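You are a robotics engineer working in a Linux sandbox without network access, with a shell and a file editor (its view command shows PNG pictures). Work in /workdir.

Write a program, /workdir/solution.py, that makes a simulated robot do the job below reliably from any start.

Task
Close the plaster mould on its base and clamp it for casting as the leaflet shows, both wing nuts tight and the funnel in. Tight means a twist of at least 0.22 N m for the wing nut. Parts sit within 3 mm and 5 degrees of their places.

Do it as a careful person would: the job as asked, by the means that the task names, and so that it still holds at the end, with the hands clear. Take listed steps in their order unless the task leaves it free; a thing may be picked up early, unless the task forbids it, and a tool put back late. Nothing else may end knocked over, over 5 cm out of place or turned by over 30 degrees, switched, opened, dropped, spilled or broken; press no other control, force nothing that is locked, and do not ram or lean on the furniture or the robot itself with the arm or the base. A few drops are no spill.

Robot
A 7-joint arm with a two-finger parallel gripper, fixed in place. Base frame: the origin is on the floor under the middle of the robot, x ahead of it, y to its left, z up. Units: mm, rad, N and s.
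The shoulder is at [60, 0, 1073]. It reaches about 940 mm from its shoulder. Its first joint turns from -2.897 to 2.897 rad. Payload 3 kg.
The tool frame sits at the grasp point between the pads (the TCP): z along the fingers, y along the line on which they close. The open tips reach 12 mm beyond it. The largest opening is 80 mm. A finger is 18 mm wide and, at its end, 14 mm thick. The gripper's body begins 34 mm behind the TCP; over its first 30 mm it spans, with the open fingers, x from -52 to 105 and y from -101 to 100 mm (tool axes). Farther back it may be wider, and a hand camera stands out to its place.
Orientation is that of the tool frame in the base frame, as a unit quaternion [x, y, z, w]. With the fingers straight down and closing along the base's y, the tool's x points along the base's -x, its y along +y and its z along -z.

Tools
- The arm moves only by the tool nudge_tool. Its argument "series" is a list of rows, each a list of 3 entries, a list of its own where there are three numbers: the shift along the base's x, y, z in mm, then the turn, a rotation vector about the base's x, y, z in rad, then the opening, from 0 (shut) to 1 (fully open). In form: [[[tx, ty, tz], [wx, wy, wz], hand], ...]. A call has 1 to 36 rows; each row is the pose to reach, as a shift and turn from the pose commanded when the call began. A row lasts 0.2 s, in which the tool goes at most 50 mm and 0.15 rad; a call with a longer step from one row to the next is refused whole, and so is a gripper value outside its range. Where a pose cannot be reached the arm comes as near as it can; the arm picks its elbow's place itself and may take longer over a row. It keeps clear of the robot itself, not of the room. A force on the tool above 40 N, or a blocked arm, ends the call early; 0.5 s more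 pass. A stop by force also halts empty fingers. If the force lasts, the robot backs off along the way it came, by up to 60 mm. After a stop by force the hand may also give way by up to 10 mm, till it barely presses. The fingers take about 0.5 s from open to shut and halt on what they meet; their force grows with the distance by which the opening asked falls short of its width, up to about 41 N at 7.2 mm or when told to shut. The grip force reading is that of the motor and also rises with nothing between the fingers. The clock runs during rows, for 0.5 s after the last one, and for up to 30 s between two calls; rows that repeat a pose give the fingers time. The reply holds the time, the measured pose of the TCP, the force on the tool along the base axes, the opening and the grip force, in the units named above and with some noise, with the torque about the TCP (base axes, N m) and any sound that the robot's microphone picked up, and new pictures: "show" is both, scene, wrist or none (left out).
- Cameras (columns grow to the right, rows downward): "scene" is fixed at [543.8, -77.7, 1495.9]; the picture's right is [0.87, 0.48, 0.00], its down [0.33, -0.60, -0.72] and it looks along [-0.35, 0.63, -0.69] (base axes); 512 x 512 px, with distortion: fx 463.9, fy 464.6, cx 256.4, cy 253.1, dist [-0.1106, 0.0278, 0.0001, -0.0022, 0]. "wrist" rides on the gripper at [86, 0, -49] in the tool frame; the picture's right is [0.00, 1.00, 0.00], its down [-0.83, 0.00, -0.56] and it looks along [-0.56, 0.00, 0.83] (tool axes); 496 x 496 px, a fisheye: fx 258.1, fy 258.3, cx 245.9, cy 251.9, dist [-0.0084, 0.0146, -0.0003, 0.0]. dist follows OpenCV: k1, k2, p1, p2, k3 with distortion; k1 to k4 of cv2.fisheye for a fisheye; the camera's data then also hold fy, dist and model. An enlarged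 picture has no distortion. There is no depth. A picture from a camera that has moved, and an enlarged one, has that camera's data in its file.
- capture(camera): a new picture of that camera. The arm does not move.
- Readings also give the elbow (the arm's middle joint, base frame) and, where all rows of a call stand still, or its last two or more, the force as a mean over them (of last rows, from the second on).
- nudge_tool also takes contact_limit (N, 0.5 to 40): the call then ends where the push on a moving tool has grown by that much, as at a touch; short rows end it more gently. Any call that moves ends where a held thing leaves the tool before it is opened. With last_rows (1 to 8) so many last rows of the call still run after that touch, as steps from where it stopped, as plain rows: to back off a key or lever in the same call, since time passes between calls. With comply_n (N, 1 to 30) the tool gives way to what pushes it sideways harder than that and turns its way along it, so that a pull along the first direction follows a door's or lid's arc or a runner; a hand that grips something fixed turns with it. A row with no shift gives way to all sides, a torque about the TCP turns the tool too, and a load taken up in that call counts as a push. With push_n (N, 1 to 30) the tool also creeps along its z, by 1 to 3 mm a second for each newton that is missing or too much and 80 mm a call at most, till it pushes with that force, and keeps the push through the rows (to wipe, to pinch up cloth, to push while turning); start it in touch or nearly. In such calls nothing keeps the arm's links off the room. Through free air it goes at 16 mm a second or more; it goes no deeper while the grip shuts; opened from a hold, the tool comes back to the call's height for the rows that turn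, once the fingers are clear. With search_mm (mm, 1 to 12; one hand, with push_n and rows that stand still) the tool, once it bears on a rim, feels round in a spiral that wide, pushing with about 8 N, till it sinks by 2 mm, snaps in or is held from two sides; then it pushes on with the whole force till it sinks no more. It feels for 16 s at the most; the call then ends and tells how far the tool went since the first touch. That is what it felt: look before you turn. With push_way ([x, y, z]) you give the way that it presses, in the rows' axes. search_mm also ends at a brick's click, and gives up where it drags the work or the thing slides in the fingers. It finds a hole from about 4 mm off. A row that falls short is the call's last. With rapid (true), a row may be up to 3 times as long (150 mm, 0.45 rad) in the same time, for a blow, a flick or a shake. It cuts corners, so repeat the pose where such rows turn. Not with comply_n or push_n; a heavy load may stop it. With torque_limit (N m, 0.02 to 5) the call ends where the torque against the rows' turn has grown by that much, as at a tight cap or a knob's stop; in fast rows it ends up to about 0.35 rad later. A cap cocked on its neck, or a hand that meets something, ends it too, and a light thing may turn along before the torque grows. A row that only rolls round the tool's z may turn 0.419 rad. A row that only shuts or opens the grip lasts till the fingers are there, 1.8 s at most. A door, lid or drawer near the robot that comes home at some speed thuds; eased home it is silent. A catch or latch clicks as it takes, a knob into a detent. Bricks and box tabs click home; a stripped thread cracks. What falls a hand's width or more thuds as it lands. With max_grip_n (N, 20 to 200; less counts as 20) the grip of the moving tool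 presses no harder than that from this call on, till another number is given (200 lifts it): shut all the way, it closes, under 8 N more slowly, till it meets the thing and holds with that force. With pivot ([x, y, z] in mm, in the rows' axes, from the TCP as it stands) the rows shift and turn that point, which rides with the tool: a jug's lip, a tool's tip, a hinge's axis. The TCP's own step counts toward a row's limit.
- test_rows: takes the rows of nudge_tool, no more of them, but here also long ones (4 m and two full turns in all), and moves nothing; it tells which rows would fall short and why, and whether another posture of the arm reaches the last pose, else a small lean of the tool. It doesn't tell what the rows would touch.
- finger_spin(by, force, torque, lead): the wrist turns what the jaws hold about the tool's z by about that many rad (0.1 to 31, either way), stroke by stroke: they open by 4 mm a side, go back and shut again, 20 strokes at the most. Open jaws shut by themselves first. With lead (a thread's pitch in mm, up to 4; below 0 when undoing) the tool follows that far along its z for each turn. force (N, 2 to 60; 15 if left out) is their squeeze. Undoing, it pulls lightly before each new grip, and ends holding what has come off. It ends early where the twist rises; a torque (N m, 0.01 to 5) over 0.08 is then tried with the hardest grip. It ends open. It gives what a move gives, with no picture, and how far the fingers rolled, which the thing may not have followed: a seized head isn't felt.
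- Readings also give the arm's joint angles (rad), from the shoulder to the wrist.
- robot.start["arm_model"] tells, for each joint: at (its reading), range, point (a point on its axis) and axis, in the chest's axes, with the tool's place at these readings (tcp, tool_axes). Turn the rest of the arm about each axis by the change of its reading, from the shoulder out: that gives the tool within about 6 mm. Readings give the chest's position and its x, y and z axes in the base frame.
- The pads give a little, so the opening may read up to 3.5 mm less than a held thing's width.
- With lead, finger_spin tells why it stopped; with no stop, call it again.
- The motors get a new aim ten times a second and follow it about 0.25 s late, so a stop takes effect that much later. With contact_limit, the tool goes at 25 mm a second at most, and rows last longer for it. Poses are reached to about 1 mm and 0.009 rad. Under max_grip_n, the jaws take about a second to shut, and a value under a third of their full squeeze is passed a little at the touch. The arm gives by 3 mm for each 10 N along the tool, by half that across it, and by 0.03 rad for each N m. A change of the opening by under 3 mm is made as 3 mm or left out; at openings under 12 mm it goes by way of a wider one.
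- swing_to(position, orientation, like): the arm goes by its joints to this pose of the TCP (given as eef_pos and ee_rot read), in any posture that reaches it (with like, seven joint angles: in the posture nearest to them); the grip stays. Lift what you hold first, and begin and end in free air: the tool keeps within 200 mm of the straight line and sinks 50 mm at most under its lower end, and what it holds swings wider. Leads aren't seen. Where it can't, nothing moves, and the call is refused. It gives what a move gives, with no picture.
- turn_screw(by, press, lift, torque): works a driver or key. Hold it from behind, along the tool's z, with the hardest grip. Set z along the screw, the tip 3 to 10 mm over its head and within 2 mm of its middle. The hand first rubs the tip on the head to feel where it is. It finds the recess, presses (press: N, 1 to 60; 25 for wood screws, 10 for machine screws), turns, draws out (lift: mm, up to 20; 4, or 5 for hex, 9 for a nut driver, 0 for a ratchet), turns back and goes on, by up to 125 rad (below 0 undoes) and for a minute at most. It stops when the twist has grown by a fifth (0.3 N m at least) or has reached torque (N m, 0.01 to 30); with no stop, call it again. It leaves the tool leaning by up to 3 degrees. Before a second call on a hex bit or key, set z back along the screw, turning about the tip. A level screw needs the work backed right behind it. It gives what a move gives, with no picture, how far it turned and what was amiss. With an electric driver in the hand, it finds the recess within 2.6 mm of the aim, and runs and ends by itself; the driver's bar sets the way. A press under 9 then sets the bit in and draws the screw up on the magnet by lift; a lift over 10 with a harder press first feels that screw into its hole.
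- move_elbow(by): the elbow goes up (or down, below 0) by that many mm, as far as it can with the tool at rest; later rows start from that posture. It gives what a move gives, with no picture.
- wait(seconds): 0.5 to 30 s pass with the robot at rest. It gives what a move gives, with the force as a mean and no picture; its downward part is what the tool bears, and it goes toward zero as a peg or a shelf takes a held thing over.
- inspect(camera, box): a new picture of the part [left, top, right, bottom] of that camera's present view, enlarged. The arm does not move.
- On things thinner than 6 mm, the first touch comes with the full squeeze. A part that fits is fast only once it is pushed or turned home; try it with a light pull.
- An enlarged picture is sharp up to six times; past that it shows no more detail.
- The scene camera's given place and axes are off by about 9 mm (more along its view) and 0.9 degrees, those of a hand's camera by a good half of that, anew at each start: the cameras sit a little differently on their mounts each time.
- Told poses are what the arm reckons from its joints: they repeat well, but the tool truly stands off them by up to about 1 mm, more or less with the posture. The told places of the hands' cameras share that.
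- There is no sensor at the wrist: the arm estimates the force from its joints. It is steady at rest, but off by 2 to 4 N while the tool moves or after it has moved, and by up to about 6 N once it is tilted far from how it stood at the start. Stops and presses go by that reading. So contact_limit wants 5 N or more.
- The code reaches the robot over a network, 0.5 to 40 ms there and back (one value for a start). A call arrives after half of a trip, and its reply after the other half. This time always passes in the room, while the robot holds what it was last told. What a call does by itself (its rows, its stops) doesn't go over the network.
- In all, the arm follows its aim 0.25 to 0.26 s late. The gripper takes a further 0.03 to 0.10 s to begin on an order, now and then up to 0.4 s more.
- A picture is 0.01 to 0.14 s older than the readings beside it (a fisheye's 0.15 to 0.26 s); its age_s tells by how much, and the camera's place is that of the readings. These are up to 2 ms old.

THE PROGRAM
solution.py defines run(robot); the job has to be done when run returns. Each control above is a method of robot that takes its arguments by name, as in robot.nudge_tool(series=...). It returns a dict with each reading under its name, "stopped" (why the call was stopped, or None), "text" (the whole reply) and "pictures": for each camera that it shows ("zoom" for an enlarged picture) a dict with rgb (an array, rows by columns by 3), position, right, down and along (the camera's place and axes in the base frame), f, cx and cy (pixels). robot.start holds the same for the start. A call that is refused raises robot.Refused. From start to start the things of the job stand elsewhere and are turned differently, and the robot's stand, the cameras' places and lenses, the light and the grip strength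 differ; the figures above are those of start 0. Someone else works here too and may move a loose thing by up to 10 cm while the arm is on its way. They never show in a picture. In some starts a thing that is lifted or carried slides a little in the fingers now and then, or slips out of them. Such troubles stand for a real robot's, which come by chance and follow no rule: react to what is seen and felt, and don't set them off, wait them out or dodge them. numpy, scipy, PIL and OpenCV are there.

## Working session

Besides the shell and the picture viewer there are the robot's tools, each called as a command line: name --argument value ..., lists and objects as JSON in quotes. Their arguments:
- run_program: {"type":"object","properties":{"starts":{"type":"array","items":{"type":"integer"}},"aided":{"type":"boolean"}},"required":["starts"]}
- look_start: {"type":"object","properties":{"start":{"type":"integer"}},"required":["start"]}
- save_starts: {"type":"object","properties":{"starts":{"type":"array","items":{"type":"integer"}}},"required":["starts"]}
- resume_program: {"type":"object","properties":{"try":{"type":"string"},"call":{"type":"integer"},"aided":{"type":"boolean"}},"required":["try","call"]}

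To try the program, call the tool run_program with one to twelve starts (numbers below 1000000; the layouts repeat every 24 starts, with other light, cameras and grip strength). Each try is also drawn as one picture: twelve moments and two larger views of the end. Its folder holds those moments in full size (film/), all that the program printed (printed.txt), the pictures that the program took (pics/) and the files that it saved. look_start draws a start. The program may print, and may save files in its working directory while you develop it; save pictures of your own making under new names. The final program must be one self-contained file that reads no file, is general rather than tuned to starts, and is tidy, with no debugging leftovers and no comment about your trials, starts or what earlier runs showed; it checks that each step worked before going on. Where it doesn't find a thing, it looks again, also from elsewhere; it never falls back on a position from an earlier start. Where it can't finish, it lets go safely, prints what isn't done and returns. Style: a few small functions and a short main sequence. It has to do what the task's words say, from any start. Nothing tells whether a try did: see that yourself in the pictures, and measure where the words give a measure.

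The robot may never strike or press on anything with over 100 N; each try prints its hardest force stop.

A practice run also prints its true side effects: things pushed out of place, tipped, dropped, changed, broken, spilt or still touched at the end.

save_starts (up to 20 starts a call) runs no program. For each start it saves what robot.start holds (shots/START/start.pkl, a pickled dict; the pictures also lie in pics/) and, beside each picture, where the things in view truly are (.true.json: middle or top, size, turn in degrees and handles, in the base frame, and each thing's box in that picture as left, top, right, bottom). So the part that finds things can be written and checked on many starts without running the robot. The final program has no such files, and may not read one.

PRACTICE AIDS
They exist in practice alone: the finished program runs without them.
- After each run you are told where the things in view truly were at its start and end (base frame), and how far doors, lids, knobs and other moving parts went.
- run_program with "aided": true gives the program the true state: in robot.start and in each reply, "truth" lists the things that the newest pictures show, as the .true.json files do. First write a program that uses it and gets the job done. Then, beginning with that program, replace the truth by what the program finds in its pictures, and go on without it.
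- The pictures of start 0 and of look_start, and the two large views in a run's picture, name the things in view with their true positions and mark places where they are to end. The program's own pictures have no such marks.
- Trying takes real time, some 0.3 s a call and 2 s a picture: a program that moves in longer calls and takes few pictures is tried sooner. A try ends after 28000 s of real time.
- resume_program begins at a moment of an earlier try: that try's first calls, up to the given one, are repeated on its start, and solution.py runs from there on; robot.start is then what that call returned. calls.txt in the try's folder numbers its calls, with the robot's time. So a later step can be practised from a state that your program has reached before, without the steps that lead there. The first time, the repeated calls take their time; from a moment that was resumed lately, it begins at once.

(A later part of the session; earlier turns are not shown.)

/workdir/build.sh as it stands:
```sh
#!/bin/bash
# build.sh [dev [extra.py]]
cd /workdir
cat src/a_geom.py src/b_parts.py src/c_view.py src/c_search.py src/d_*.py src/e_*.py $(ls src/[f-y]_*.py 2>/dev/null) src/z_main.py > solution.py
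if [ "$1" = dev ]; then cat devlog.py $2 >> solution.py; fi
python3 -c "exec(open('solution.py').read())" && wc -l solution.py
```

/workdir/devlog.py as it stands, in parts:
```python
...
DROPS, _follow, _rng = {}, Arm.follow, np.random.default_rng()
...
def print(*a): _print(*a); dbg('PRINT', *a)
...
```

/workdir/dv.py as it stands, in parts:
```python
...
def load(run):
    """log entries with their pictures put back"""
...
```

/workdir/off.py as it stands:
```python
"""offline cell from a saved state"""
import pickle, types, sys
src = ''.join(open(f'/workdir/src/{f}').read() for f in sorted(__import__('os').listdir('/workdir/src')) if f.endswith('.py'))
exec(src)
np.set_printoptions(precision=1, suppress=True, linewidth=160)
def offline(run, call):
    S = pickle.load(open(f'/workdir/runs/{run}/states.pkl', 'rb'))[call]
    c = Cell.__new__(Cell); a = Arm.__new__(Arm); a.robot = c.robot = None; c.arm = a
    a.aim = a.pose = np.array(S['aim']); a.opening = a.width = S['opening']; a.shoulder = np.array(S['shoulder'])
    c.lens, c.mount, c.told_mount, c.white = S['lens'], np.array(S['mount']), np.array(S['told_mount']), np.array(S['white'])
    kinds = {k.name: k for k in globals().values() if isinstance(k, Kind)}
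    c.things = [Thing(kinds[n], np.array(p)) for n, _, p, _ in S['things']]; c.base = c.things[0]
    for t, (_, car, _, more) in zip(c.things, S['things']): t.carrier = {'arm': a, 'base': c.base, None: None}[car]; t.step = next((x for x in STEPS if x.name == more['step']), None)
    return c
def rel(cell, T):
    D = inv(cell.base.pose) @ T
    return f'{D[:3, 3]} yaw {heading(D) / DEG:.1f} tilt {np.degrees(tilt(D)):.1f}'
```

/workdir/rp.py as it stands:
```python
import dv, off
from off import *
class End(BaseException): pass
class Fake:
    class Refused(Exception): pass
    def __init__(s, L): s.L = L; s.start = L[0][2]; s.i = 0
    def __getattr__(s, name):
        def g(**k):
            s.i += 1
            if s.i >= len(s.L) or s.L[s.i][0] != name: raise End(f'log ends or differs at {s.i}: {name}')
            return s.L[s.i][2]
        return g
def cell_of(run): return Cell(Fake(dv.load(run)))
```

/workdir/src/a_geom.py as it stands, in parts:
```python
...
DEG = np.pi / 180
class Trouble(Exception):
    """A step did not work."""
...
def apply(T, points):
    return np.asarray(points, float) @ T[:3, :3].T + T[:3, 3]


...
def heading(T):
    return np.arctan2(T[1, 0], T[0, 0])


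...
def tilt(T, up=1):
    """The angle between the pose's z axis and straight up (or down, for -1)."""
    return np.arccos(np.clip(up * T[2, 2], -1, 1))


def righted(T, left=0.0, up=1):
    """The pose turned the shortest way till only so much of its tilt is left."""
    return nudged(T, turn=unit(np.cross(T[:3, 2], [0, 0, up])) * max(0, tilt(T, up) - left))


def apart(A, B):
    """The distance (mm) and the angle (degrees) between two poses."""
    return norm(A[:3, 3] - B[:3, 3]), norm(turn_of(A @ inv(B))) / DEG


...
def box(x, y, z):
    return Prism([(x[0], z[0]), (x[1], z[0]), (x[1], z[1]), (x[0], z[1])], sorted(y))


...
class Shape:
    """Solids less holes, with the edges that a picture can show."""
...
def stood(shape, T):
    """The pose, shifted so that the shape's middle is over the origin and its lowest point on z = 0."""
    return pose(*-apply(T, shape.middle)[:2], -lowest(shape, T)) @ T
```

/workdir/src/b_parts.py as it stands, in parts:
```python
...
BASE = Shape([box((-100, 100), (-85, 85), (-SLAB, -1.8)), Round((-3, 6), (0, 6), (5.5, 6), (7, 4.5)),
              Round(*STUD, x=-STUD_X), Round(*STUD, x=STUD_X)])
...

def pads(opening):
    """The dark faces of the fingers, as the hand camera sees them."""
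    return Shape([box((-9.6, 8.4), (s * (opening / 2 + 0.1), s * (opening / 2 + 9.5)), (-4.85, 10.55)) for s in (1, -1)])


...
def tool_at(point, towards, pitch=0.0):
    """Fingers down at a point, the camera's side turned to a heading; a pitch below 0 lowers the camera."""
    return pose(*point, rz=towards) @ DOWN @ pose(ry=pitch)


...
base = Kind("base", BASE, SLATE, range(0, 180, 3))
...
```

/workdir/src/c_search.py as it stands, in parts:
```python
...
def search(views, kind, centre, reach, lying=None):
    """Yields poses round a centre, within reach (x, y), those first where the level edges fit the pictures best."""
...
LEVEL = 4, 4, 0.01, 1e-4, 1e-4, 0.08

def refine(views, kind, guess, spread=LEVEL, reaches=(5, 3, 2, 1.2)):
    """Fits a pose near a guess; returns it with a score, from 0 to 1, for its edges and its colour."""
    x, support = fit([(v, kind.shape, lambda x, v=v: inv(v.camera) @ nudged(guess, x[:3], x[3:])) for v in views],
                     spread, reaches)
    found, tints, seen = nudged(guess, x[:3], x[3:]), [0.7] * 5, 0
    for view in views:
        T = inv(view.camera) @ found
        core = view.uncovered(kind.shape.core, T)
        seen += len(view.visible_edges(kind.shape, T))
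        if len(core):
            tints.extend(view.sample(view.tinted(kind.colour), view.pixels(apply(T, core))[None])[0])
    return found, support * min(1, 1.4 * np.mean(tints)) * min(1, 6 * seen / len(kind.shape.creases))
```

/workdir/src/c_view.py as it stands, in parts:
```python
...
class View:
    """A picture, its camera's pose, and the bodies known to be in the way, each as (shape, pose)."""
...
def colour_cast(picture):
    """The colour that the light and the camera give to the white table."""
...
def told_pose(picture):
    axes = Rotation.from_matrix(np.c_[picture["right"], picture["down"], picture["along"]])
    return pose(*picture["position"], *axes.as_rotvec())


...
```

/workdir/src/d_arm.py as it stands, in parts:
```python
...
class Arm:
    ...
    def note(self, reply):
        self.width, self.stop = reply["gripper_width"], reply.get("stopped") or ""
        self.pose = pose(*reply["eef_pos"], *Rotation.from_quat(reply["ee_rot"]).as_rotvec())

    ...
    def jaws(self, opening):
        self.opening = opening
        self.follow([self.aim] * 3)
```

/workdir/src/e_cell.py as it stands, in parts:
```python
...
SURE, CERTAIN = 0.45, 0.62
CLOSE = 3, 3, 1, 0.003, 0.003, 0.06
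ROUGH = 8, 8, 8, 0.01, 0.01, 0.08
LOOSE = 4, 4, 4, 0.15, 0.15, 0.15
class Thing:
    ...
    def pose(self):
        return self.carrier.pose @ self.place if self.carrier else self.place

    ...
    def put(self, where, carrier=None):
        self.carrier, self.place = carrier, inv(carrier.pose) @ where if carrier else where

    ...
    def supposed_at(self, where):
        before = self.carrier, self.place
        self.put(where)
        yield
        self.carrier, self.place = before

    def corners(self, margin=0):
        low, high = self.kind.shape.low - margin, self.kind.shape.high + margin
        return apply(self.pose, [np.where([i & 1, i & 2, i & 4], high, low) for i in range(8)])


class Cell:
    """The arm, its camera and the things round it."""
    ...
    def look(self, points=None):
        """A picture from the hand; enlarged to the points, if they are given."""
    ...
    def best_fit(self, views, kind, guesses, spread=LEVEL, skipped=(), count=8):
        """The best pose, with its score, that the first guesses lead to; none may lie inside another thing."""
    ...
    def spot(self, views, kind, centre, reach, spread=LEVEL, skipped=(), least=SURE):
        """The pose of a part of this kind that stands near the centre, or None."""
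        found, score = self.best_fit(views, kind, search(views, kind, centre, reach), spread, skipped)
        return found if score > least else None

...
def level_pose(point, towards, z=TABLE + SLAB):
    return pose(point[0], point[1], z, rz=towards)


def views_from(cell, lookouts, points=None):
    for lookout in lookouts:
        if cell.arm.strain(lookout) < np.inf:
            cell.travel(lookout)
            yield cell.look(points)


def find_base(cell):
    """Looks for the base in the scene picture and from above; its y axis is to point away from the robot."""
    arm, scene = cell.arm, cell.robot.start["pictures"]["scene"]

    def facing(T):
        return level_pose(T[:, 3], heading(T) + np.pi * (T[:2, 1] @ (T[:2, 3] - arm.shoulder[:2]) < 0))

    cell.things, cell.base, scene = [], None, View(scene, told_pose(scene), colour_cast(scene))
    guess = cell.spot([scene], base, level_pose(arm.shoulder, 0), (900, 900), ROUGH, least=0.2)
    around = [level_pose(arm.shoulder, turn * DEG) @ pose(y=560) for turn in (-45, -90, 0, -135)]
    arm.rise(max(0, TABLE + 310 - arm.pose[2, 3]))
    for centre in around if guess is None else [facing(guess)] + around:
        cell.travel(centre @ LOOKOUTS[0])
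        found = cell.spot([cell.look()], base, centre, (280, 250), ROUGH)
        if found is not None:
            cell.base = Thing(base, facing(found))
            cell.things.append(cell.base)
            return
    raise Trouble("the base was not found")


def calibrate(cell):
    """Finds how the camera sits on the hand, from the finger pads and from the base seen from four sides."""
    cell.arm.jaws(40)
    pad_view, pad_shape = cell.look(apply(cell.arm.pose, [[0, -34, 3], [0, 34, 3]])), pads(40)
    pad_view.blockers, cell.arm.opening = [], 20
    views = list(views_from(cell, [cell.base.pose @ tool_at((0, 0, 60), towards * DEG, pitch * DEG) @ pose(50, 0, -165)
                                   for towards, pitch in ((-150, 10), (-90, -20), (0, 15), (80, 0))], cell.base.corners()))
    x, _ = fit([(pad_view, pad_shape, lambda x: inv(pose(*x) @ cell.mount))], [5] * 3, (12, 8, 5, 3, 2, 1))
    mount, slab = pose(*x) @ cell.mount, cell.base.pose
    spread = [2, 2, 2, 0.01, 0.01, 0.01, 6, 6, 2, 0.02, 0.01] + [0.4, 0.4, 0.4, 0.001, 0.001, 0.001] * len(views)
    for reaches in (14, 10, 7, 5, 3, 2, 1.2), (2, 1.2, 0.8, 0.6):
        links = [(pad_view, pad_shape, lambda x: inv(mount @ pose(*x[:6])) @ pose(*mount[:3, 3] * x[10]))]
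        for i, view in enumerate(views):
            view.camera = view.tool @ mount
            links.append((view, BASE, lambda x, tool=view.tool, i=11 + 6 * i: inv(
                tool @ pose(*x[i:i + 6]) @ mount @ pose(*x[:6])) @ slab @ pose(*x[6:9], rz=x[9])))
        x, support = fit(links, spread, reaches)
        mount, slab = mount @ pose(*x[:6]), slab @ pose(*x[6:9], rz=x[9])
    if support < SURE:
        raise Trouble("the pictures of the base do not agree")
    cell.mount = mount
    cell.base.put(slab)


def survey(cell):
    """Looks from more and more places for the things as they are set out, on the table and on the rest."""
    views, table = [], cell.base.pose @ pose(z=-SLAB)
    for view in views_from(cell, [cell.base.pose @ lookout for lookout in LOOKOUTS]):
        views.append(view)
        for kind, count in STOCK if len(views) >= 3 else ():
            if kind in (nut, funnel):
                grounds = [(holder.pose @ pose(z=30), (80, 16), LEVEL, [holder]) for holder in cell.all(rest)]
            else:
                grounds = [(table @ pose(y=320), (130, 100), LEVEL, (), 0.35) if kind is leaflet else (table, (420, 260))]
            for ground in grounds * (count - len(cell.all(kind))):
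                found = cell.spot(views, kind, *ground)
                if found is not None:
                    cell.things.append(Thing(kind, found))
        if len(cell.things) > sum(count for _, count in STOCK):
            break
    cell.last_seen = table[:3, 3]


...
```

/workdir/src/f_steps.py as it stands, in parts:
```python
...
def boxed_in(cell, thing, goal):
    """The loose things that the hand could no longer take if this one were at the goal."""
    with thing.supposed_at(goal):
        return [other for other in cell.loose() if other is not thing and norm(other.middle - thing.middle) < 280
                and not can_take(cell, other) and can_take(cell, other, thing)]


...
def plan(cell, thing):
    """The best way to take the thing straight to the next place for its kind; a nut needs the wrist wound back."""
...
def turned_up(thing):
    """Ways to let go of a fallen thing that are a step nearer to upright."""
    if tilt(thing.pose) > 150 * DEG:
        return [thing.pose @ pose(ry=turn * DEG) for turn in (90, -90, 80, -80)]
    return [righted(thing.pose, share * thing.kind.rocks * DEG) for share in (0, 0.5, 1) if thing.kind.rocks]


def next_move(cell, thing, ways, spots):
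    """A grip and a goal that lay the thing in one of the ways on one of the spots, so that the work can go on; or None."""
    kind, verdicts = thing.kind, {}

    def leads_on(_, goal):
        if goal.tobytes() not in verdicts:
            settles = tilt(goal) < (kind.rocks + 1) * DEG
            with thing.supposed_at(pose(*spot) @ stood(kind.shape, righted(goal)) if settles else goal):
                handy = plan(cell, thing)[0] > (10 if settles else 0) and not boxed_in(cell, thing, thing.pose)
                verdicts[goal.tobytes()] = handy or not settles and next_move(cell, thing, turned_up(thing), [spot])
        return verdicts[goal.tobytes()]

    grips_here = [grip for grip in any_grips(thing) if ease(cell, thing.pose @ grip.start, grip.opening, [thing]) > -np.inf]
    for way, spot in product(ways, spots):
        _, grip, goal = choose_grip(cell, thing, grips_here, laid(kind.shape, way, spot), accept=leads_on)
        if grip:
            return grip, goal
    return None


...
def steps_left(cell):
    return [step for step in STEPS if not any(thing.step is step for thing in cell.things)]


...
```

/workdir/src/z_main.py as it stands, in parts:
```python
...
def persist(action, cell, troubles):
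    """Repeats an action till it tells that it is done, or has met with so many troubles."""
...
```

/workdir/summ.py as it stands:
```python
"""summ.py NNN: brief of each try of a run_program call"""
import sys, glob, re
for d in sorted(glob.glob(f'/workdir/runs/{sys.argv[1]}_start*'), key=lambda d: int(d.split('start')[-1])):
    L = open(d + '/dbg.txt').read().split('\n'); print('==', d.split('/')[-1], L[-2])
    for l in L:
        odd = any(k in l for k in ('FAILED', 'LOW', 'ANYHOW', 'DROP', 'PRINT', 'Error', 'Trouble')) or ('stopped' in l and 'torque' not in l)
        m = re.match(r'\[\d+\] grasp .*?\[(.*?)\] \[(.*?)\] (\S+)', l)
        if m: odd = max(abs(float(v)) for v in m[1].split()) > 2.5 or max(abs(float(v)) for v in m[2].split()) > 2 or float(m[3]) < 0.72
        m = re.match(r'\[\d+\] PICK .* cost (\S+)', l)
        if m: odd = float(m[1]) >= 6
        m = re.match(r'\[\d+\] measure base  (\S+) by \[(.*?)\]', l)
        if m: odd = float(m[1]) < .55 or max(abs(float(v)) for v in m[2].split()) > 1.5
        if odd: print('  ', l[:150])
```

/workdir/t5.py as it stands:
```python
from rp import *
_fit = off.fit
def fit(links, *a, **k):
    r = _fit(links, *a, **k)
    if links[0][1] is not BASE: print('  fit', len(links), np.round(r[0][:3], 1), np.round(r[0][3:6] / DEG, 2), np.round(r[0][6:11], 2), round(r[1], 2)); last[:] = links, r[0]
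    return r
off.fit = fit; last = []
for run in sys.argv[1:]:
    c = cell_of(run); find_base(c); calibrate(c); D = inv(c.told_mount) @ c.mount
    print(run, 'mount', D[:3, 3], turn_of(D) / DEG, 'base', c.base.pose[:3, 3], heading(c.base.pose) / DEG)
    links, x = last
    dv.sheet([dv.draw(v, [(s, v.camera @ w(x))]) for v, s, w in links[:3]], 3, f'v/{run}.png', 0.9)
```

save_starts --starts '[48,49,50,51,52,53,54,55,56,57,58,59,72,73,74,75,76,77,78,79]'

```text
shots/48: start.pkl, pics/000_scene.true.json, pics/000_wrist.true.json
shots/49: start.pkl, pics/000_scene.true.json, pics/000_wrist.true.json
shots/50: start.pkl, pics/000_scene.true.json, pics/000_wrist.true.json
shots/51: start.pkl, pics/000_scene.true.json, pics/000_wrist.true.json
shots/52: start.pkl, pics/000_scene.true.json, pics/000_wrist.true.json
shots/53: start.pkl, pics/000_scene.true.json, pics/000_wrist.true.json
shots/54: start.pkl, pics/000_scene.true.json, pics/000_wrist.true.json
shots/55: start.pkl, pics/000_scene.true.json, pics/000_wrist.true.json
shots/56: start.pkl, pics/000_scene.true.json, pics/000_wrist.true.json
shots/57: start.pkl, pics/000_scene.true.json, pics/000_wrist.true.json
shots/58: start.pkl, pics/000_scene.true.json, pics/000_wrist.true.json
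shots/59: start.pkl, pics/000_scene.true.json, pics/000_wrist.true.json
shots/72: start.pkl, pics/000_scene.true.json, pics/000_wrist.true.json
shots/73: start.pkl, pics/000_scene.true.json, pics/000_wrist.true.json
shots/74: start.pkl, pics/000_scene.true.json, pics/000_wrist.true.json
shots/75: start.pkl, pics/000_scene.true.json, pics/000_wrist.true.json
shots/76: start.pkl, pics/000_scene.true.json, pics/000_wrist.true.json
shots/77: start.pkl, pics/000_scene.true.json, pics/000_wrist.true.json
shots/78: start.pkl, pics/000_scene.true.json, pics/000_wrist.true.json
shots/79: start.pkl, pics/000_scene.true.json, pics/000_wrist.true.json
```

```bash
cd /workdir && python3 - <<'E'
p='src/e_cell.py'; s=open(p).read()
s=s.replace('''    guess = cell.spot([scene], base, level_pose(arm.shoulder, 0), (900, 900), ROUGH, least=0.2)
''','''    guesses = (T for T in search([scene], base, level_pose(arm.shoulder, 0), (800, 800))
               if 450 < norm(T[:2, 3] - arm.shoulder[:2]) < 800)
    guess, _ = cell.best_fit([scene], base, guesses, ROUGH, count=25)
''')
a=s.index("    x, _ = fit([(pad_view"); b=s.index("        links = [(pad_view")
s=s[:a]+'''    starts = [pose(*shift) @ cell.mount for shift in product((0, -6, 6), repeat=3)]
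    fits = [(*fit([(pad_view, pad_shape, lambda x: inv(pose(*x) @ start))], [4] * 3, (6, 4, 3, 2, 1)), start) for start in starts]
    x, _, start = max(fits, key=lambda fitted: fitted[1])
    mount, slab = pose(*x) @ start, cell.base.pose
    spread = [2, 2, 2, 0.01, 0.01, 0.01, 6, 6, 2, 0.02, 0.01] + [0.4, 0.4, 0.4, 0.001, 0.001, 0.001] * len(views)
    for reaches in (16, 12, 9, 6, 4), (8, 5, 3, 2, 1.2), (2, 1.2, 0.8, 0.6):
'''+s[b:]
s=s.replace('''    if support < SURE:
        raise Trouble("the pictures of the base do not agree")''','''    if support < CERTAIN:
        raise Trouble("the pictures of the base do not agree")''')
open(p,'w').write(s)
E
cat > t6.py <<'E'
from rp import *
import glob, time
known = np.array([(255, 566), (396, 495), (325, 566), (361, 530), (431, 601), (467, 566)])
out = []
for f in sorted(glob.glob('shots/*/start.pkl'), key=lambda f: int(f.split('/')[1])) + ['024_start32']:
    st = pickle.load(open(f, 'rb')) if f[0] == 's' else cell_of(f).robot.start
    c = Cell(type('R', (), {'start': st})); arm = c.arm; sc = st['pictures']['scene']; scene = View(sc, told_pose(sc), colour_cast(sc))
    guesses = (T for T in search([scene], base, level_pose(arm.shoulder, 0), (800, 800)) if 450 < norm(T[:2, 3] - arm.shoulder[:2]) < 800)
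    g, s = c.best_fit([scene], base, guesses, ROUGH, count=25)
    out.append(f"{f.split('/')[1] if f[0] == 's' else f}: {s:.2f} {g[:2, 3].round()} {norm(known - g[:2, 3], axis=1).min():.0f}")
print(' | '.join(out))
E
python3 t6.py & sed -i 's/    if links\[0\]\[1\] is not BASE: print/    if len(links) > 1: print/' t5.py; python3 t5.py 024_start34 024_start28; wait
```

```text
  fit 5 [-0.1 -0.2  0.1] [-0.3  0.  -0.1] [ 0.3  9.8  0.5  0.  -0. ] 0.75
  fit 5 [-0.  -0.1  0.3] [ 0.  0. -0.] [-0.1 -0.1 -0.2  0.  -0. ] 0.8
  fit 5 [-0. -0.  0.] [-0.  0. -0.] [-0. -0. -0.  0.  0.] 0.79
024_start34 mount [-1.   3.2  7.3] [-0.3  0.  -0.2] base [396.7 494.4 768.3] -45.20470006755935
  fit 5 [ 1.6 -2.7 -8. ] [ 0.1  0.2 -0.3] [-3.4 -4.7  0.1  0.  -0. ] 0.79
  fit 5 [ 0.1 -0.2 -0.1] [-0. -0. -0.] [-0.  -0.1  0.2  0.  -0. ] 0.81
  fit 5 [-0. -0.  0.] [-0. -0.  0.] [ 0.  0.  0. -0. -0.] 0.8
024_start28 mount [  2.3   4.2 -15.5] [ 0.   0.2 -0.3] base [361.  530.2 768.4] -44.97843100522652
0: 0.73 [258. 557.] 10 | 1: 0.74 [403. 502.] 10 | 2: 0.75 [353. 561.] 28 | 3: 0.75 [680.  82.] 501 | 4: 0.77 [369. 531.] 8 | 5: 0.75 [320. 562.] 6 | 6: 0.71 [449. 592.] 20 | 7: 0.77 [463. 556.] 11 | 8: 0.73 [351. 536.] 12 | 9: 0.72 [467. 558.] 8 | 10: 0.71 [415. 494.] 19 | 11: 0.72 [362. 517.] 13 | 48: 0.77 [252. 550.] 17 | 49: 0.72 [410. 491.] 14 | 50: 0.74 [324. 563.] 3 | 51: 0.65 [680.  52.] 526 | 52: 0.75 [338. 541.] 26 | 53: 0.75 [335. 570.] 11 | 54: 0.73 [423. 605.] 9 | 55: 0.74 [466. 578.] 12 | 56: 0.69 [355. 529.] 6 | 57: 0.73 [487. 567.] 20 | 58: 0.70 [403. 499.] 9 | 59: 0.78 [369. 539.] 12 | 72: 0.71 [251. 569.] 5 | 73: 0.74 [400. 484.] 11 | 74: 0.73 [338. 562.] 14 | 75: 0.74 [690.  73.] 515 | 76: 0.77 [376. 497.] 20 | 77: 0.75 [314. 569.] 12 | 78: 0.76 [436. 586.] 16 | 79: 0.75 [462. 568.]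 5 | 024_start32: 0.53 [311. 535.] 34
```

```bash
cd /workdir && python3 - <<'E'
p='src/e_cell.py'; s=open(p).read()
s=s.replace("starts = [pose(*shift) @ cell.mount for shift in product((0, -6, 6), repeat=3)]","starts = [cell.mount @ pose(*shift) for shift in product((0, -5, 5), (0, -5, 5), (0, -7, 7, -14, 14))]")
s=s.replace('''    if support < CERTAIN:
        raise Trouble("the pictures of the base do not agree")
    cell.mount = mount
    cell.base.put(slab)
''','''    cell.mount = mount
    cell.base.put(slab)
    if support < CERTAIN:
        raise Trouble("the pictures of the base do not agree")
''')
open(p,'w').write(s)
p='src/f_steps.py'; s=open(p).read()
s=s.replace('''        if goal.tobytes() not in verdicts:
            settles = tilt(goal) < (kind.rocks + 1) * DEG
            with thing.supposed_at(pose(*spot) @ stood(kind.shape, righted(goal)) if settles else goal):
                handy = plan(cell, thing)[0] > (10 if settles else 0) and not boxed_in(cell, thing, thing.pose)
                verdicts[goal.tobytes()] = handy or not settles and next_move(cell, thing, turned_up(thing), [spot])
        return verdicts[goal.tobytes()]
''','''        if goal.tobytes() not in verdicts:
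            settles = tilt(goal) < (kind.rocks + 1) * DEG
            with thing.supposed_at(pose(*spot) @ stood(kind.shape, righted(goal)) if settles else goal):
                verdict = plan(cell, thing)[0] > (10 if settles else 0) and not boxed_in(cell, thing, thing.pose)
                if not verdict and not settles and next(foresight, False):
                    verdict = next_move(cell, thing, turned_up(thing), [spot])
            verdicts[goal.tobytes()] = verdict
        return verdicts[goal.tobytes()]
''').replace("    kind, verdicts = thing.kind, {}\n","    kind, verdicts, foresight = thing.kind, {}, iter([True] * 36)\n")
open(p,'w').write(s)
E
cat > t7.py <<'E'
from rp import *
rng = np.random.default_rng(int(sys.argv[1]))
for run in sys.argv[2:]:
    c = cell_of(run); find_base(c); calibrate(c); true, b0 = c.mount, c.base.pose
    for k in range(5):
        L = dv.load(run); told = c.told_mount; want = true @ pose(*rng.normal(0, (4, 4, 10)), *rng.normal(0, 0.6 * DEG, 3)); E = inv(told) @ want
        for n, _, r in L[:22]:
            for name, p in r['pictures'].items():
                if name != 'scene': T = told_pose(p) @ E; p['position'], p['right'], p['down'], p['along'] = T[:3, 3], T[:3, 0], T[:3, 1], T[:3, 2]
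        d = Cell(Fake(L)); d.travel = lambda T, d=d: skip(d); 
        def skip(d):
            R = d.robot
            while R.L[R.i + 1][0] == 'nudge_tool' and not (R.i < 6 and R.L[R.i][0] == 'capture'): R.i += 1; d.arm.note(R.L[R.i][2])
            d.arm.aim = d.arm.pose
        try: find_base(d); calibrate(d); msg = ''
        except (Trouble, End) as e: msg = str(e)
        print(run, 'err', (inv(true) @ want)[:3, 3], '->', np.round(apart(d.mount, true), 2), np.round(apart(d.base.pose, b0), 2) if d.base else None, msg, flush=True)
E
python3 t7.py 1 024_start28 024_start24 > a.txt & python3 t7.py 2 024_start34 024_start30 > b.txt; wait; cat a.txt b.txt
```

```text
024_start28 err [1.4 3.3 3.3] -> [0. 0.] [0. 0.] 
024_start28 err [-2.1  2.3  3.6] -> [0. 0.] [0. 0.] 
024_start28 err [-2.9 -0.7 -4.8] -> [0. 0.] [0. 0.] 
024_start28 err [-3.1 -1.   0.1] -> [0. 0.] [0. 0.] 
024_start28 err [-10.8  -7.6  -1.7] -> [21.4  1.4] [10.8  0.7] the pictures of the base do not agree
024_start24 err [ 8.5 -4.4 -3.8] -> [3.5 2. ] [15.7  0.9] the pictures of the base do not agree
024_start24 err [-2.1 -6.6  1.7] -> [0. 0.] [0. 0.] 
024_start24 err [-0.3 -3.8 -1. ] -> [0. 0.] [0. 0.] 
024_start24 err [2.4 3.6 3.2] -> [0. 0.] [0. 0.] 
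024_start24 err [ 3.5 -4.3  9.1] -> [0. 0.] [0. 0.] 
024_start34 err [ 0.8 -2.1 -4.1] -> [4.7 1.9] None log ends or differs at 4: capture
024_start34 err [-1.3  3.1  2.8] -> [0. 0.] [0. 0.] 
024_start34 err [-1.3 -3.2  4.5] -> [0. 0.] [0. 0.] 
024_start34 err [ 0.5 -3.6  8.4] -> [0. 0.] [0. 0.] 
024_start34 err [-4.   3.1 20.6] -> [21.2  1.7] None log ends or differs at 4: capture
024_start30 err [ 3.4  0.5 10.8] -> [0. 0.] [0. 0.] 
024_start30 err [ -0.7   3.5 -11.3] -> [11.8  1.1] None log ends or differs at 4: capture
024_start30 err [-3.1 -4.3 -5.6] -> [0.1 0. ] [0. 0.] 
024_start30 err [-7.5  4.5 10.3] -> [1.4 1.6] [12.9  1. ] the pictures of the base do not agree
024_start30 err [ 0.4  4.  23.7] -> [1.6 0.7] [9.6 0.8] the pictures of the base do not agree
```

```bash
cd /workdir && python3 - <<'E'
p='src/c_search.py'; s=open(p).read()
s=s.replace("def refine(views, kind, guess, spread=LEVEL, reaches=(5, 3, 2, 1.2)):","def refine(views, kind, guess, spread=LEVEL, reaches=None):").replace("                     spread, reaches)\n    found, tints","                     spread, reaches or np.geomspace(spread[0] + 1.5, 1.2, 4))\n    found, tints")
open(p,'w').write(s)
p='src/e_cell.py'; s=open(p).read()
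s=s.replace("ROUGH = 8, 8, 8, 0.01, 0.01, 0.08","ROUGH = 8, 8, 12, 0.02, 0.02, 0.08")
a=s.index("def calibrate"); b=s.index("def survey")
s=s[:a]+'''def fit_pads(view, mount):
    """The camera's pose on the hand, shifted so that the finger pads are seen where they are."""
    starts = [mount @ pose(*shift) for shift in product((0, -5, 5), (0, -5, 5), (0, -7, 7, -14, 14))]
    fits = [(*fit([(view, PADS, lambda x: inv(pose(*x) @ start))], [4] * 3, (6, 4, 3, 2, 1)), start) for start in starts]
    x, _, start = max(fits, key=lambda fitted: fitted[1])
    return pose(*x) @ start


def fit_mount(pad_view, views, mount, slab):
    """Fits the camera's pose on the hand together with that of the base; returns a score and both poses."""
    spread = [2, 2, 3, 0.01, 0.01, 0.01, 6, 6, 2, 0.02, 0.01] + [0.4, 0.4, 0.4, 0.001, 0.001, 0.001] * len(views)
    for reaches in (16, 12, 9, 6, 4), (8, 5, 3, 2, 1.2), (2, 1.2, 0.8, 0.6):
        links = [(pad_view, PADS, lambda x: inv(mount @ pose(*x[:6])) @ pose(*mount[:3, 3] * x[10]))]
        for i, view in enumerate(views):
            view.camera = view.tool @ mount
            links.append((view, BASE, lambda x, tool=view.tool, i=11 + 6 * i: inv(
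                tool @ pose(*x[i:i + 6]) @ mount @ pose(*x[:6])) @ slab @ pose(*x[6:9], rz=x[9])))
        x, support = fit(links, spread, reaches)
        mount, slab = mount @ pose(*x[:6]), slab @ pose(*x[6:9], rz=x[9])
    return support, mount, slab


def calibrate(cell):
    """Finds how the camera sits on the hand, from the finger pads and from the base seen from four sides."""
    cell.arm.jaws(40)
    pad_view = cell.look(apply(cell.arm.pose, [[0, -34, 3], [0, 34, 3]]))
    pad_view.blockers, cell.arm.opening = [], 20
    views = list(views_from(cell, [cell.base.pose @ tool_at((0, 0, 60), towards * DEG, pitch * DEG) @ pose(50, 0, -165)
                                   for towards, pitch in ((-150, 10), (-90, -20), (0, 15), (80, 0))], cell.base.corners()))
    mount, best = fit_pads(pad_view, cell.mount), (0, cell.mount, cell.base.pose)
    slab = pad_view.tool @ mount @ inv(pad_view.camera) @ cell.base.pose
    for x, y in product((0, -9, 9), repeat=2):
        if best[0] < 0.74:
            fitted = fit_mount(pad_view, views, mount, level_pose(slab[:, 3], heading(slab)) @ pose(x, y))
            best = max(best, fitted, key=lambda fitted: fitted[0])
    support, cell.mount, cell.base.place = best
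    if support < CERTAIN:
        raise Trouble("the pictures of the base do not agree")


'''+s[b:]
open(p,'w').write(s)
p='src/b_parts.py'; s=open(p).read()
a=s.index("def pads("); b=s.index("PALM =")
s=s[:a]+'''# The dark faces of the fingers, 40 mm apart, as the hand camera sees them.
PADS = Shape([box((-9.6, 8.4), (s * 20.1, s * 29.5), (-4.85, 10.55)) for s in (1, -1)])
'''+s[b:]
open(p,'w').write(s)
E
python3 t7.py 1 024_start28 024_start24 > a.txt & python3 t7.py 2 024_start34 024_start30 > b.txt; wait; cat a.txt b.txt | grep -v "\[0. 0.\] \[0. 0.\]"
```

```text
024_start28 err [-10.8  -7.6  -1.7] -> [0.1 0.1] [0.  0.1] 
024_start30 err [ -0.7   3.5 -11.3] -> [11.8  1.1] None log ends or differs at 4: capture
```

```bash
cd /workdir && cat > t8.py <<'E'
from rp import *
for run in '024_start30', '024_start34', '024_start28':
  c = cell_of(run); find_base(c); b = c.base.pose; L = c.robot.L; i = c.robot.i; calibrate(c)
  for dz in (-20, -11, 0, 11, 20):
    p = L[i][2]['pictures']['wrist']; tool = told_pose(p) @ inv(c.told_mount); v = View(p, tool @ c.mount @ pose(0, 3, dz), c.white, tool, 80)
    print(run, dz, [(round(apart(T, c.base.pose)[0]), round(refine([v], base, T, ROUGH)[1], 2)) for T in islice(search([v], base, b, (280, 250)), 8)])
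E
python3 t8.py | sed 's/np.float64//g'
```

```text
024_start30 -20 [(112, (0.21)), (125, (0.22)), (24, (0.24)), (161, (0.1)), (118, (0.18)), (135, (0.17)), (4, (0.3)), (174, (0.08))]
024_start30 -11 [(119, (0.22)), (106, (0.21)), (122, (0.16)), (218, (0.02)), (157, (0.09)), (120, (0.19)), (14, (0.31)), (129, (0.15))]
024_start30 0 [(2, (0.67)), (110, (0.21)), (152, (0.09)), (5, (0.67)), (96, (0.23)), (118, (0.21)), (211, (0.02)), (113, (0.16))]
024_start30 11 [(5, (0.66)), (5, (0.67)), (87, (0.23)), (130, (0.12)), (19, (0.27)), (76, (0.31)), (146, (0.12)), (104, (0.21))]
024_start30 20 [(8, (0.66)), (5, (0.4)), (82, (0.21)), (73, (0.25)), (126, (0.12)), (23, (0.34)), (77, (0.24)), (59, (0.22))]
024_start34 -20 [(21, (0.27)), (22, (0.32)), (112, (0.21)), (243, (0.01)), (276, (0.01)), (17, (0.34)), (24, (0.33)), (4, (0.31))]
024_start34 -11 [(156, (0.07)), (236, (0.01)), (15, (0.32)), (119, (0.19)), (187, (0.05)), (18, (0.23)), (208, (0.03)), (15, (0.34))]
024_start34 0 [(1, (0.72)), (19, (0.3)), (110, (0.2)), (229, (0.02)), (17, (0.28)), (186, (0.04)), (201, (0.04)), (157, (0.08))]
024_start34 11 [(2, (0.72)), (74, (0.34)), (3, (0.56)), (32, (0.31)), (37, (0.29)), (39, (0.29)), (104, (0.2)), (24, (0.33))]
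024_start34 20 [(8, (0.72)), (6, (0.37)), (71, (0.35)), (26, (0.35)), (36, (0.26)), (19, (0.32)), (36, (0.31)), (31, (0.27))]
024_start28 -20 [(112, (0.23)), (134, (0.2)), (217, (0.4)), (162, (0.1)), (116, (0.23)), (195, (0.07)), (243, (0.03)), (125, (0.21))]
024_start28 -11 [(157, (0.11)), (167, (0.1)), (214, (0.34)), (128, (0.21)), (238, (0.02)), (81, (0.28)), (106, (0.26)), (150, (0.12))]
024_start28 0 [(2, (0.68)), (110, (0.22)), (122, (0.2)), (72, (0.25)), (147, (0.15)), (114, (0.21)), (133, (0.18)), (151, (0.11))]
024_start28 11 [(5, (0.68)), (66, (0.26)), (19, (0.31)), (47, (0.28)), (5, (0.68)), (16, (0.35)), (104, (0.22)), (226, (0.05))]
024_start28 20 [(8, (0.68)), (8, (0.68)), (41, (0.29)), (60, (0.27)), (200, (0.03)), (13, (0.28)), (12, (0.35)), (222, (0.02))]
```

```bash
cd /workdir && python3 - <<'E'
p='src/e_cell.py'; s=open(p).read()
s=s.replace('''        found = cell.spot([cell.look()], base, centre, (280, 250), ROUGH)
        if found is not None:
''','''        views = [cell.look()]
        found, score = max((cell.best_fit(views, base, search(views, base, centre @ pose(z=z), (280, 250)), ROUGH)
                            for z in (0, -8, 8, -16, 16)), key=lambda fitted: fitted[1])
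        if score > SURE:
''')
open(p,'w').write(s)
E
python3 t7.py 3 024_start28 024_start25 024_start29 > a.txt & python3 t7.py 2 024_start34 024_start30 024_start24 > b.txt; wait; cat a.txt b.txt | grep -v "\[0. 0.\] \[0. 0.\]"; cat a.txt b.txt | wc -l; sed -i "s/'FAILED', 'LOW', /'FAILED', /" summ.py; python3 summ.py 024 | grep -v "ANYHOW\|not found" | cut -c1-130
```

```text
024_start25 err [-11.3   4.1  -9.6] -> [19.4  0.6] [17.3  0.5] the pictures of the base do not agree
024_start29 err [  2.8   4.6 -21.6] -> [22.2  0.5] None log ends or differs at 4: capture
30
== 024_start24 [416] cpu 81
   [39] PICK mould half cost 9.0 lean 9 w 42 [-278.9   75.5   68.8] yaw -128.5 tilt 9.0 room 30 spare 11 twist -80
   [416] PRINT The mould is closed and clamped, and the funnel is in.
== 024_start25 [369] cpu 67
   [369] PRINT The mould is closed and clamped, and the funnel is in.
== 024_start28 [718] cpu 946
   [718] PRINT Not done: foot plug, rear half, front half, first yoke, second yoke, collar, clamp bar, first wing nut, second wing
== 024_start29 [424] cpu 74
   [37] PICK mould half cost 10.5 lean 0 w 42 [-257.   118.1   71.7] yaw -16.8 tilt 35.9 room 30 spare 26 twist 39
   [424] PRINT The mould is closed and clamped, and the funnel is in.
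== 024_start30 [429] cpu 100
   [29] grasp plug [ 1.3  0.  -0.4] [-0.   0.1  0. ] 0.66 w 46.6 
   [37] PICK mould half cost 15.2 lean 26 w 42 [-244.7   88.1   69.4] yaw 29.9 tilt 26.0 room 21 spare 1 twist 92
   [48] grasp mould half [-0.6  0.   0.2] [-0.2  4.1  0.1] 0.81 w 42.0 
   [80]    stopped: stopped in row 6: the held thing left the tool; the commanded pose is  F [-1.0, 0.8, 0.7] Mz 0.11 [568.5, 518.
   [80] PRINT Trouble: the part slipped out of the fingers.
   [420] grasp funnel [ 0.4  0.  -0.1] [0.1 0.6 0. ] 0.69 w 55.4 
   [429] PRINT The mould is closed and clamped, and the funnel is in.
== 024_start32 [7] cpu 15
   [2]    stopped: fell short ["out of reach, approached as far as the arm can: row 11 (row 11: the arm would meet the robot's bod
   [2] PRINT Trouble: the arm did not get through (the arm fell short).
   [4]    stopped: fell short ["out of reach, approached as far as the arm can: row 2 (row 2: the arm would meet the robot's body;
   [4] PRINT Trouble: the arm did not get through (the arm fell short).
   [6]    stopped: fell short ["out of reach, approached as far as the arm can: row 1 (row 1: the arm would meet the robot's body;
   [6] PRINT Trouble: the arm did not get through (the arm fell short).
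   [7] PRINT Not done: foot plug, rear half, front half, first yoke, second yoke, collar, clamp bar, first wing nut, second wing n
== 024_start34 [408] cpu 69
   [66] grasp mould half [ 0.5 -0.8  6.6] [-1.8 -0.1  0.1] 0.90 w 32.6 
   [156] grasp bar [-0.7 -0.1  0.7] [-0.   2.8 -0.1] 0.92 w 37.8 
   [175] grasp wing nut [-0.7 -0.   8.1] [ 0.  -0.2  0. ] 0.80 w 39.0 
   [291] measure base  0.85 by [0.  2.  0.3] [ 0.1 -0.  -0.1]  
   [408] PRINT The mould is closed and clamped, and the funnel is in.
```

```bash
cd /workdir && cat > x2.py <<'E'
DROPS.update({'plug': 1, 'yoke': 2, 'collar': 1, 'bar': 1, 'funnel': 1})
def trial(robot):
    cell = Cell(robot); persist(take_stock, cell, 3)
    persist(advance, cell, 11); persist(stand_clear, cell, 3); print([s.name for s in steps_left(cell)])
_print = lambda *a: None
E
./build.sh dev x2.py
```

```text
1539 solution.py
```

run_program --starts '[28,32,49,51]' --aided true

```text
start 28: the program ran to its end; ended at 2188 s after 709 calls; force stops 3, the hardest at 40 N; side effects: none; picture: runs/026_start28/film.png
truly, at the start (base frame, mm): plaster foot plug middle [168.0, 567.0, 761.0], turned 150.0 degrees; plaster mould half middle [235.0, 784.0, 802.0], turned -72.0 degrees; plaster mould half middle [662.0, 341.0, 802.0], turned -54.0 degrees; mould yoke middle [452.0, 352.0, 773.0], turned 14.0 degrees; mould yoke middle [577.0, 448.0, 773.0], turned 160.0 degrees; plaster collar middle [61.0, 653.0, 763.0], turned 34.0 degrees; clamp bar middle [280.0, 427.0, 758.0], turned -40.0 degrees; slip funnel middle [134.0, 729.0, 788.0], turned 142.0 degrees; wing nut middle [183.0, 691.0, 791.0], turned 52.0 degrees; wing nut middle [221.0, 661.0, 791.0], turned 52.0 degrees; red picture tile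 middle [622.0, 106.0, 757.0], turned 140.0 degrees; blue picture tile middle [686.0, 177.0, 757.0], turned -140.0 degrees
truly, at the end (base frame, mm): plaster foot plug middle [502.0, 218.0, 761.0], turned -20.0 degrees; plaster mould half middle [235.0, 784.0, 802.0], turned -72.0 degrees; plaster mould half middle [662.0, 341.0, 802.0], turned -54.0 degrees; mould yoke middle [452.0, 352.0, 773.0], turned 14.0 degrees; mould yoke middle [577.0, 448.0, 773.0], turned 160.0 degrees; plaster collar middle [61.0, 653.0, 763.0], turned 34.0 degrees; clamp bar middle [280.0, 427.0, 758.0], turned -40.0 degrees; slip funnel middle [134.0, 729.0, 788.0], turned 142.0 degrees; wing nut middle [183.0, 691.0, 791.0], turned 52.0 degrees; wing nut middle [221.0, 661.0, 791.0], turned 52.0 degrees; red picture tile middle [622.0, 106.0, 757.0], turned 140.0 degrees; blue picture tile middle [686.0, 177.0, 757.0], turned -140.0 degrees; orange picture tile middle [693.0, 42.0, 757.0], turned 55.0 degrees; yellow picture tile middle [820.0, 170.0, 757.0], turned 125.0 degrees; casting base middle [361.0, 530.0, 835.0], turned -45.0 degrees
truly, parts that move: spares box back clip turns from 0 (shut) to 120 (open) degrees: 0 at the start, 0 to 0 on the way, 0 at the end

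start 32: the program ran to its end; ended at 5363 s after 1844 calls; force stops 0; side effects: none; picture: runs/026_start32/film.png
truly, at the start (base frame, mm): plaster foot plug middle [211.0, 802.0, 761.0], turned 19.0 degrees; plaster mould half middle [303.0, 721.0, 802.0], turned 150.0 degrees; plaster mould half middle [513.0, 435.0, 802.0], turned -108.0 degrees; mould yoke middle [560.0, 307.0, 773.0], turned 149.0 degrees; mould yoke middle [595.0, 507.0, 773.0], turned -109.0 degrees; plaster collar middle [143.0, 579.0, 763.0], turned -97.0 degrees; clamp bar middle [285.0, 429.0, 758.0], turned -47.0 degrees; slip funnel middle [133.0, 727.0, 788.0], turned 138.0 degrees; wing nut middle [179.0, 686.0, 791.0], turned 48.0 degrees; wing nut middle [214.0, 654.0, 791.0], turned 48.0 degrees; red picture tile middle [622.0, 106.0, 757.0], turned 140.0 degrees; blue picture tile middle [686.0, 177.0, 757.0], turned -140.0 degrees; casting base middle [361.0, 530.0, 835.0], turned -45.0 degrees; orange picture tile middle [693.0, 42.0, 757.0], turned 55.0 degrees
truly, at the end (base frame, mm): plaster mould half middle [375.0, 544.0, 820.0], turned -45.0 degrees; plaster mould half middle [348.0, 518.0, 820.0], turned 135.0 degrees; mould yoke middle [390.0, 502.0, 864.0], turned 135.0 degrees; mould yoke middle [601.0, 375.0, 758.0], turned 123.0 degrees; plaster collar middle [143.0, 579.0, 763.0], turned -97.0 degrees; clamp bar middle [285.0, 429.0, 758.0], turned -47.0 degrees; slip funnel middle [133.0, 727.0, 788.0], turned 138.0 degrees; wing nut middle [179.0, 686.0, 791.0], turned 48.0 degrees; wing nut middle [214.0, 654.0, 791.0], turned 48.0 degrees; spares box back clip middle [848.0, 452.0, 836.0], turned to 0.0 degrees (shut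 0.0, open 120.0); blue picture tile middle [686.0, 177.0, 757.0], turned -140.0 degrees; casting base middle [361.0, 530.0, 835.0], turned -45.0 degrees; red picture tile middle [622.0, 106.0, 757.0], turned 140.0 degrees; yellow picture tile middle [820.0, 170.0, 757.0], turned 125.0 degrees
truly, parts that move: spares box back clip turns from 0 (shut) to 120 (open) degrees: 0 at the start, 0 to 0 on the way, 0 at the end; tool box back clip turns from 0 (shut) to 120 (open) degrees: 0 at the start, 0 to 0 on the way, 0 at the end; roller box back clip turns from 0 (shut) to 120 (open) degrees: 0 at the start, 0 to 0 on the way, 0 at the end

start 49: the program ran to its end; ended at 1868 s after 571 calls; force stops 0; side effects: none; picture: runs/026_start49/film.png
truly, at the start (base frame, mm): plaster foot plug middle [427.0, 661.0, 761.0], turned -130.0 degrees; plaster mould half middle [289.0, 748.0, 802.0], turned 176.0 degrees; plaster mould half middle [647.0, 397.0, 802.0], turned -53.0 degrees; mould yoke middle [488.0, 234.0, 773.0], turned 35.0 degrees; mould yoke middle [552.0, 318.0, 773.0], turned -149.0 degrees; plaster collar middle [201.0, 468.0, 763.0], turned 48.0 degrees; clamp bar middle [327.0, 340.0, 758.0], turned 148.0 degrees; slip funnel middle [152.0, 624.0, 788.0], turned 148.0 degrees; wing nut middle [205.0, 592.0, 791.0], turned 58.0 degrees; wing nut middle [246.0, 567.0, 791.0], turned 58.0 degrees; casting base middle [396.0, 495.0, 835.0], turned -45.0 degrees; funnel rest middle [195.0, 598.0, 768.0], turned -32.0 degrees
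truly, at the end (base frame, mm): plaster foot plug middle [419.0, 614.0, 771.0], turned -157.0 degrees; plaster mould half middle [289.0, 748.0, 802.0], turned 176.0 degrees; plaster mould half middle [647.0, 397.0, 802.0], turned -53.0 degrees; mould yoke middle [488.0, 234.0, 773.0], turned 35.0 degrees; mould yoke middle [552.0, 318.0, 773.0], turned -149.0 degrees; plaster collar middle [201.0, 468.0, 763.0], turned 48.0 degrees; clamp bar middle [327.0, 340.0, 758.0], turned 148.0 degrees; slip funnel middle [152.0, 624.0, 788.0], turned 148.0 degrees; wing nut middle [205.0, 592.0, 791.0], turned 58.0 degrees; wing nut middle [246.0, 567.0, 791.0], turned 58.0 degrees; funnel rest middle [195.0, 598.0, 768.0], turned -32.0 degrees; casting base middle [396.0, 495.0, 835.0], turned -45.0 degrees; leaflet middle [598.0, 758.0, 883.0], turned -59.0 degrees
truly, parts that move: spares box back clip turns from 0 (shut) to 120 (open) degrees: 0 at the start, 0 to 0 on the way, 0 at the end; rib box back clip turns from 0 (shut) to 120 (open) degrees: 0 at the start, 0 to 0 on the way, 0 at the end

start 51: the program ran to its end; ended at 1280 s after 542 calls; force stops 0; side effects: none; picture: runs/026_start51/film.png
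truly, at the start (base frame, mm): plaster foot plug middle [847.0, 162.0, 761.0], turned 70.0 degrees; plaster mould half middle [551.0, 324.0, 802.0], turned -61.0 degrees; plaster mould half middle [712.0, -85.0, 802.0], turned 0.0 degrees; mould yoke middle [589.0, -183.0, 773.0], turned 161.0 degrees; mould yoke middle [807.0, -161.0, 773.0], turned 172.0 degrees; plaster collar middle [837.0, 299.0, 763.0], turned 93.0 degrees; clamp bar middle [528.0, 77.0, 758.0], turned -86.0 degrees; slip funnel middle [670.0, 367.0, 788.0], turned 91.0 degrees; wing nut middle [671.0, 305.0, 791.0], turned 1.0 degrees; wing nut middle [672.0, 257.0, 791.0], turned 1.0 degrees; casting base middle [680.0, 70.0, 835.0], turned -90.0 degrees; funnel rest middle [671.0, 317.0, 768.0], turned -89.0 degrees
truly, at the end (base frame, mm): plaster mould half middle [698.0, 70.0, 820.0], turned -90.0 degrees; plaster mould half middle [661.0, 69.0, 820.0], turned 90.0 degrees; mould yoke middle [679.0, 28.0, 864.0], turned 90.0 degrees; mould yoke middle [680.0, 111.0, 864.0], turned -90.0 degrees; plaster collar middle [680.0, 70.0, 881.0], turned -168.0 degrees; clamp bar middle [679.0, 70.0, 902.0], turned 91.0 degrees; slip funnel middle [678.0, 71.0, 918.0], turned -1.0 degrees; wing nut middle [679.0, 148.0, 921.0], turned 14.0 degrees; wing nut middle [679.0, -8.0, 921.0], turned 10.0 degrees; casting base middle [679.0, 70.0, 835.0], turned -90.0 degrees; funnel rest middle [670.0, 317.0, 768.0], turned -89.0 degrees; leaflet middle [1013.0, 77.0, 883.0], turned -95.0 degrees
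truly, parts that move: spares box back clip turns from 0 (shut) to 120 (open) degrees: 0 at the start, 0 to 0 on the way, 0 at the end; rib box back clip turns from 0 (shut) to 120 (open) degrees: 0 at the start, 0 to 0 on the way, 0 at the end; roller box back clip turns from 0 (shut) to 120 (open) degrees: 0 at the start, 0 to 0 on the way, 0 at the end
```

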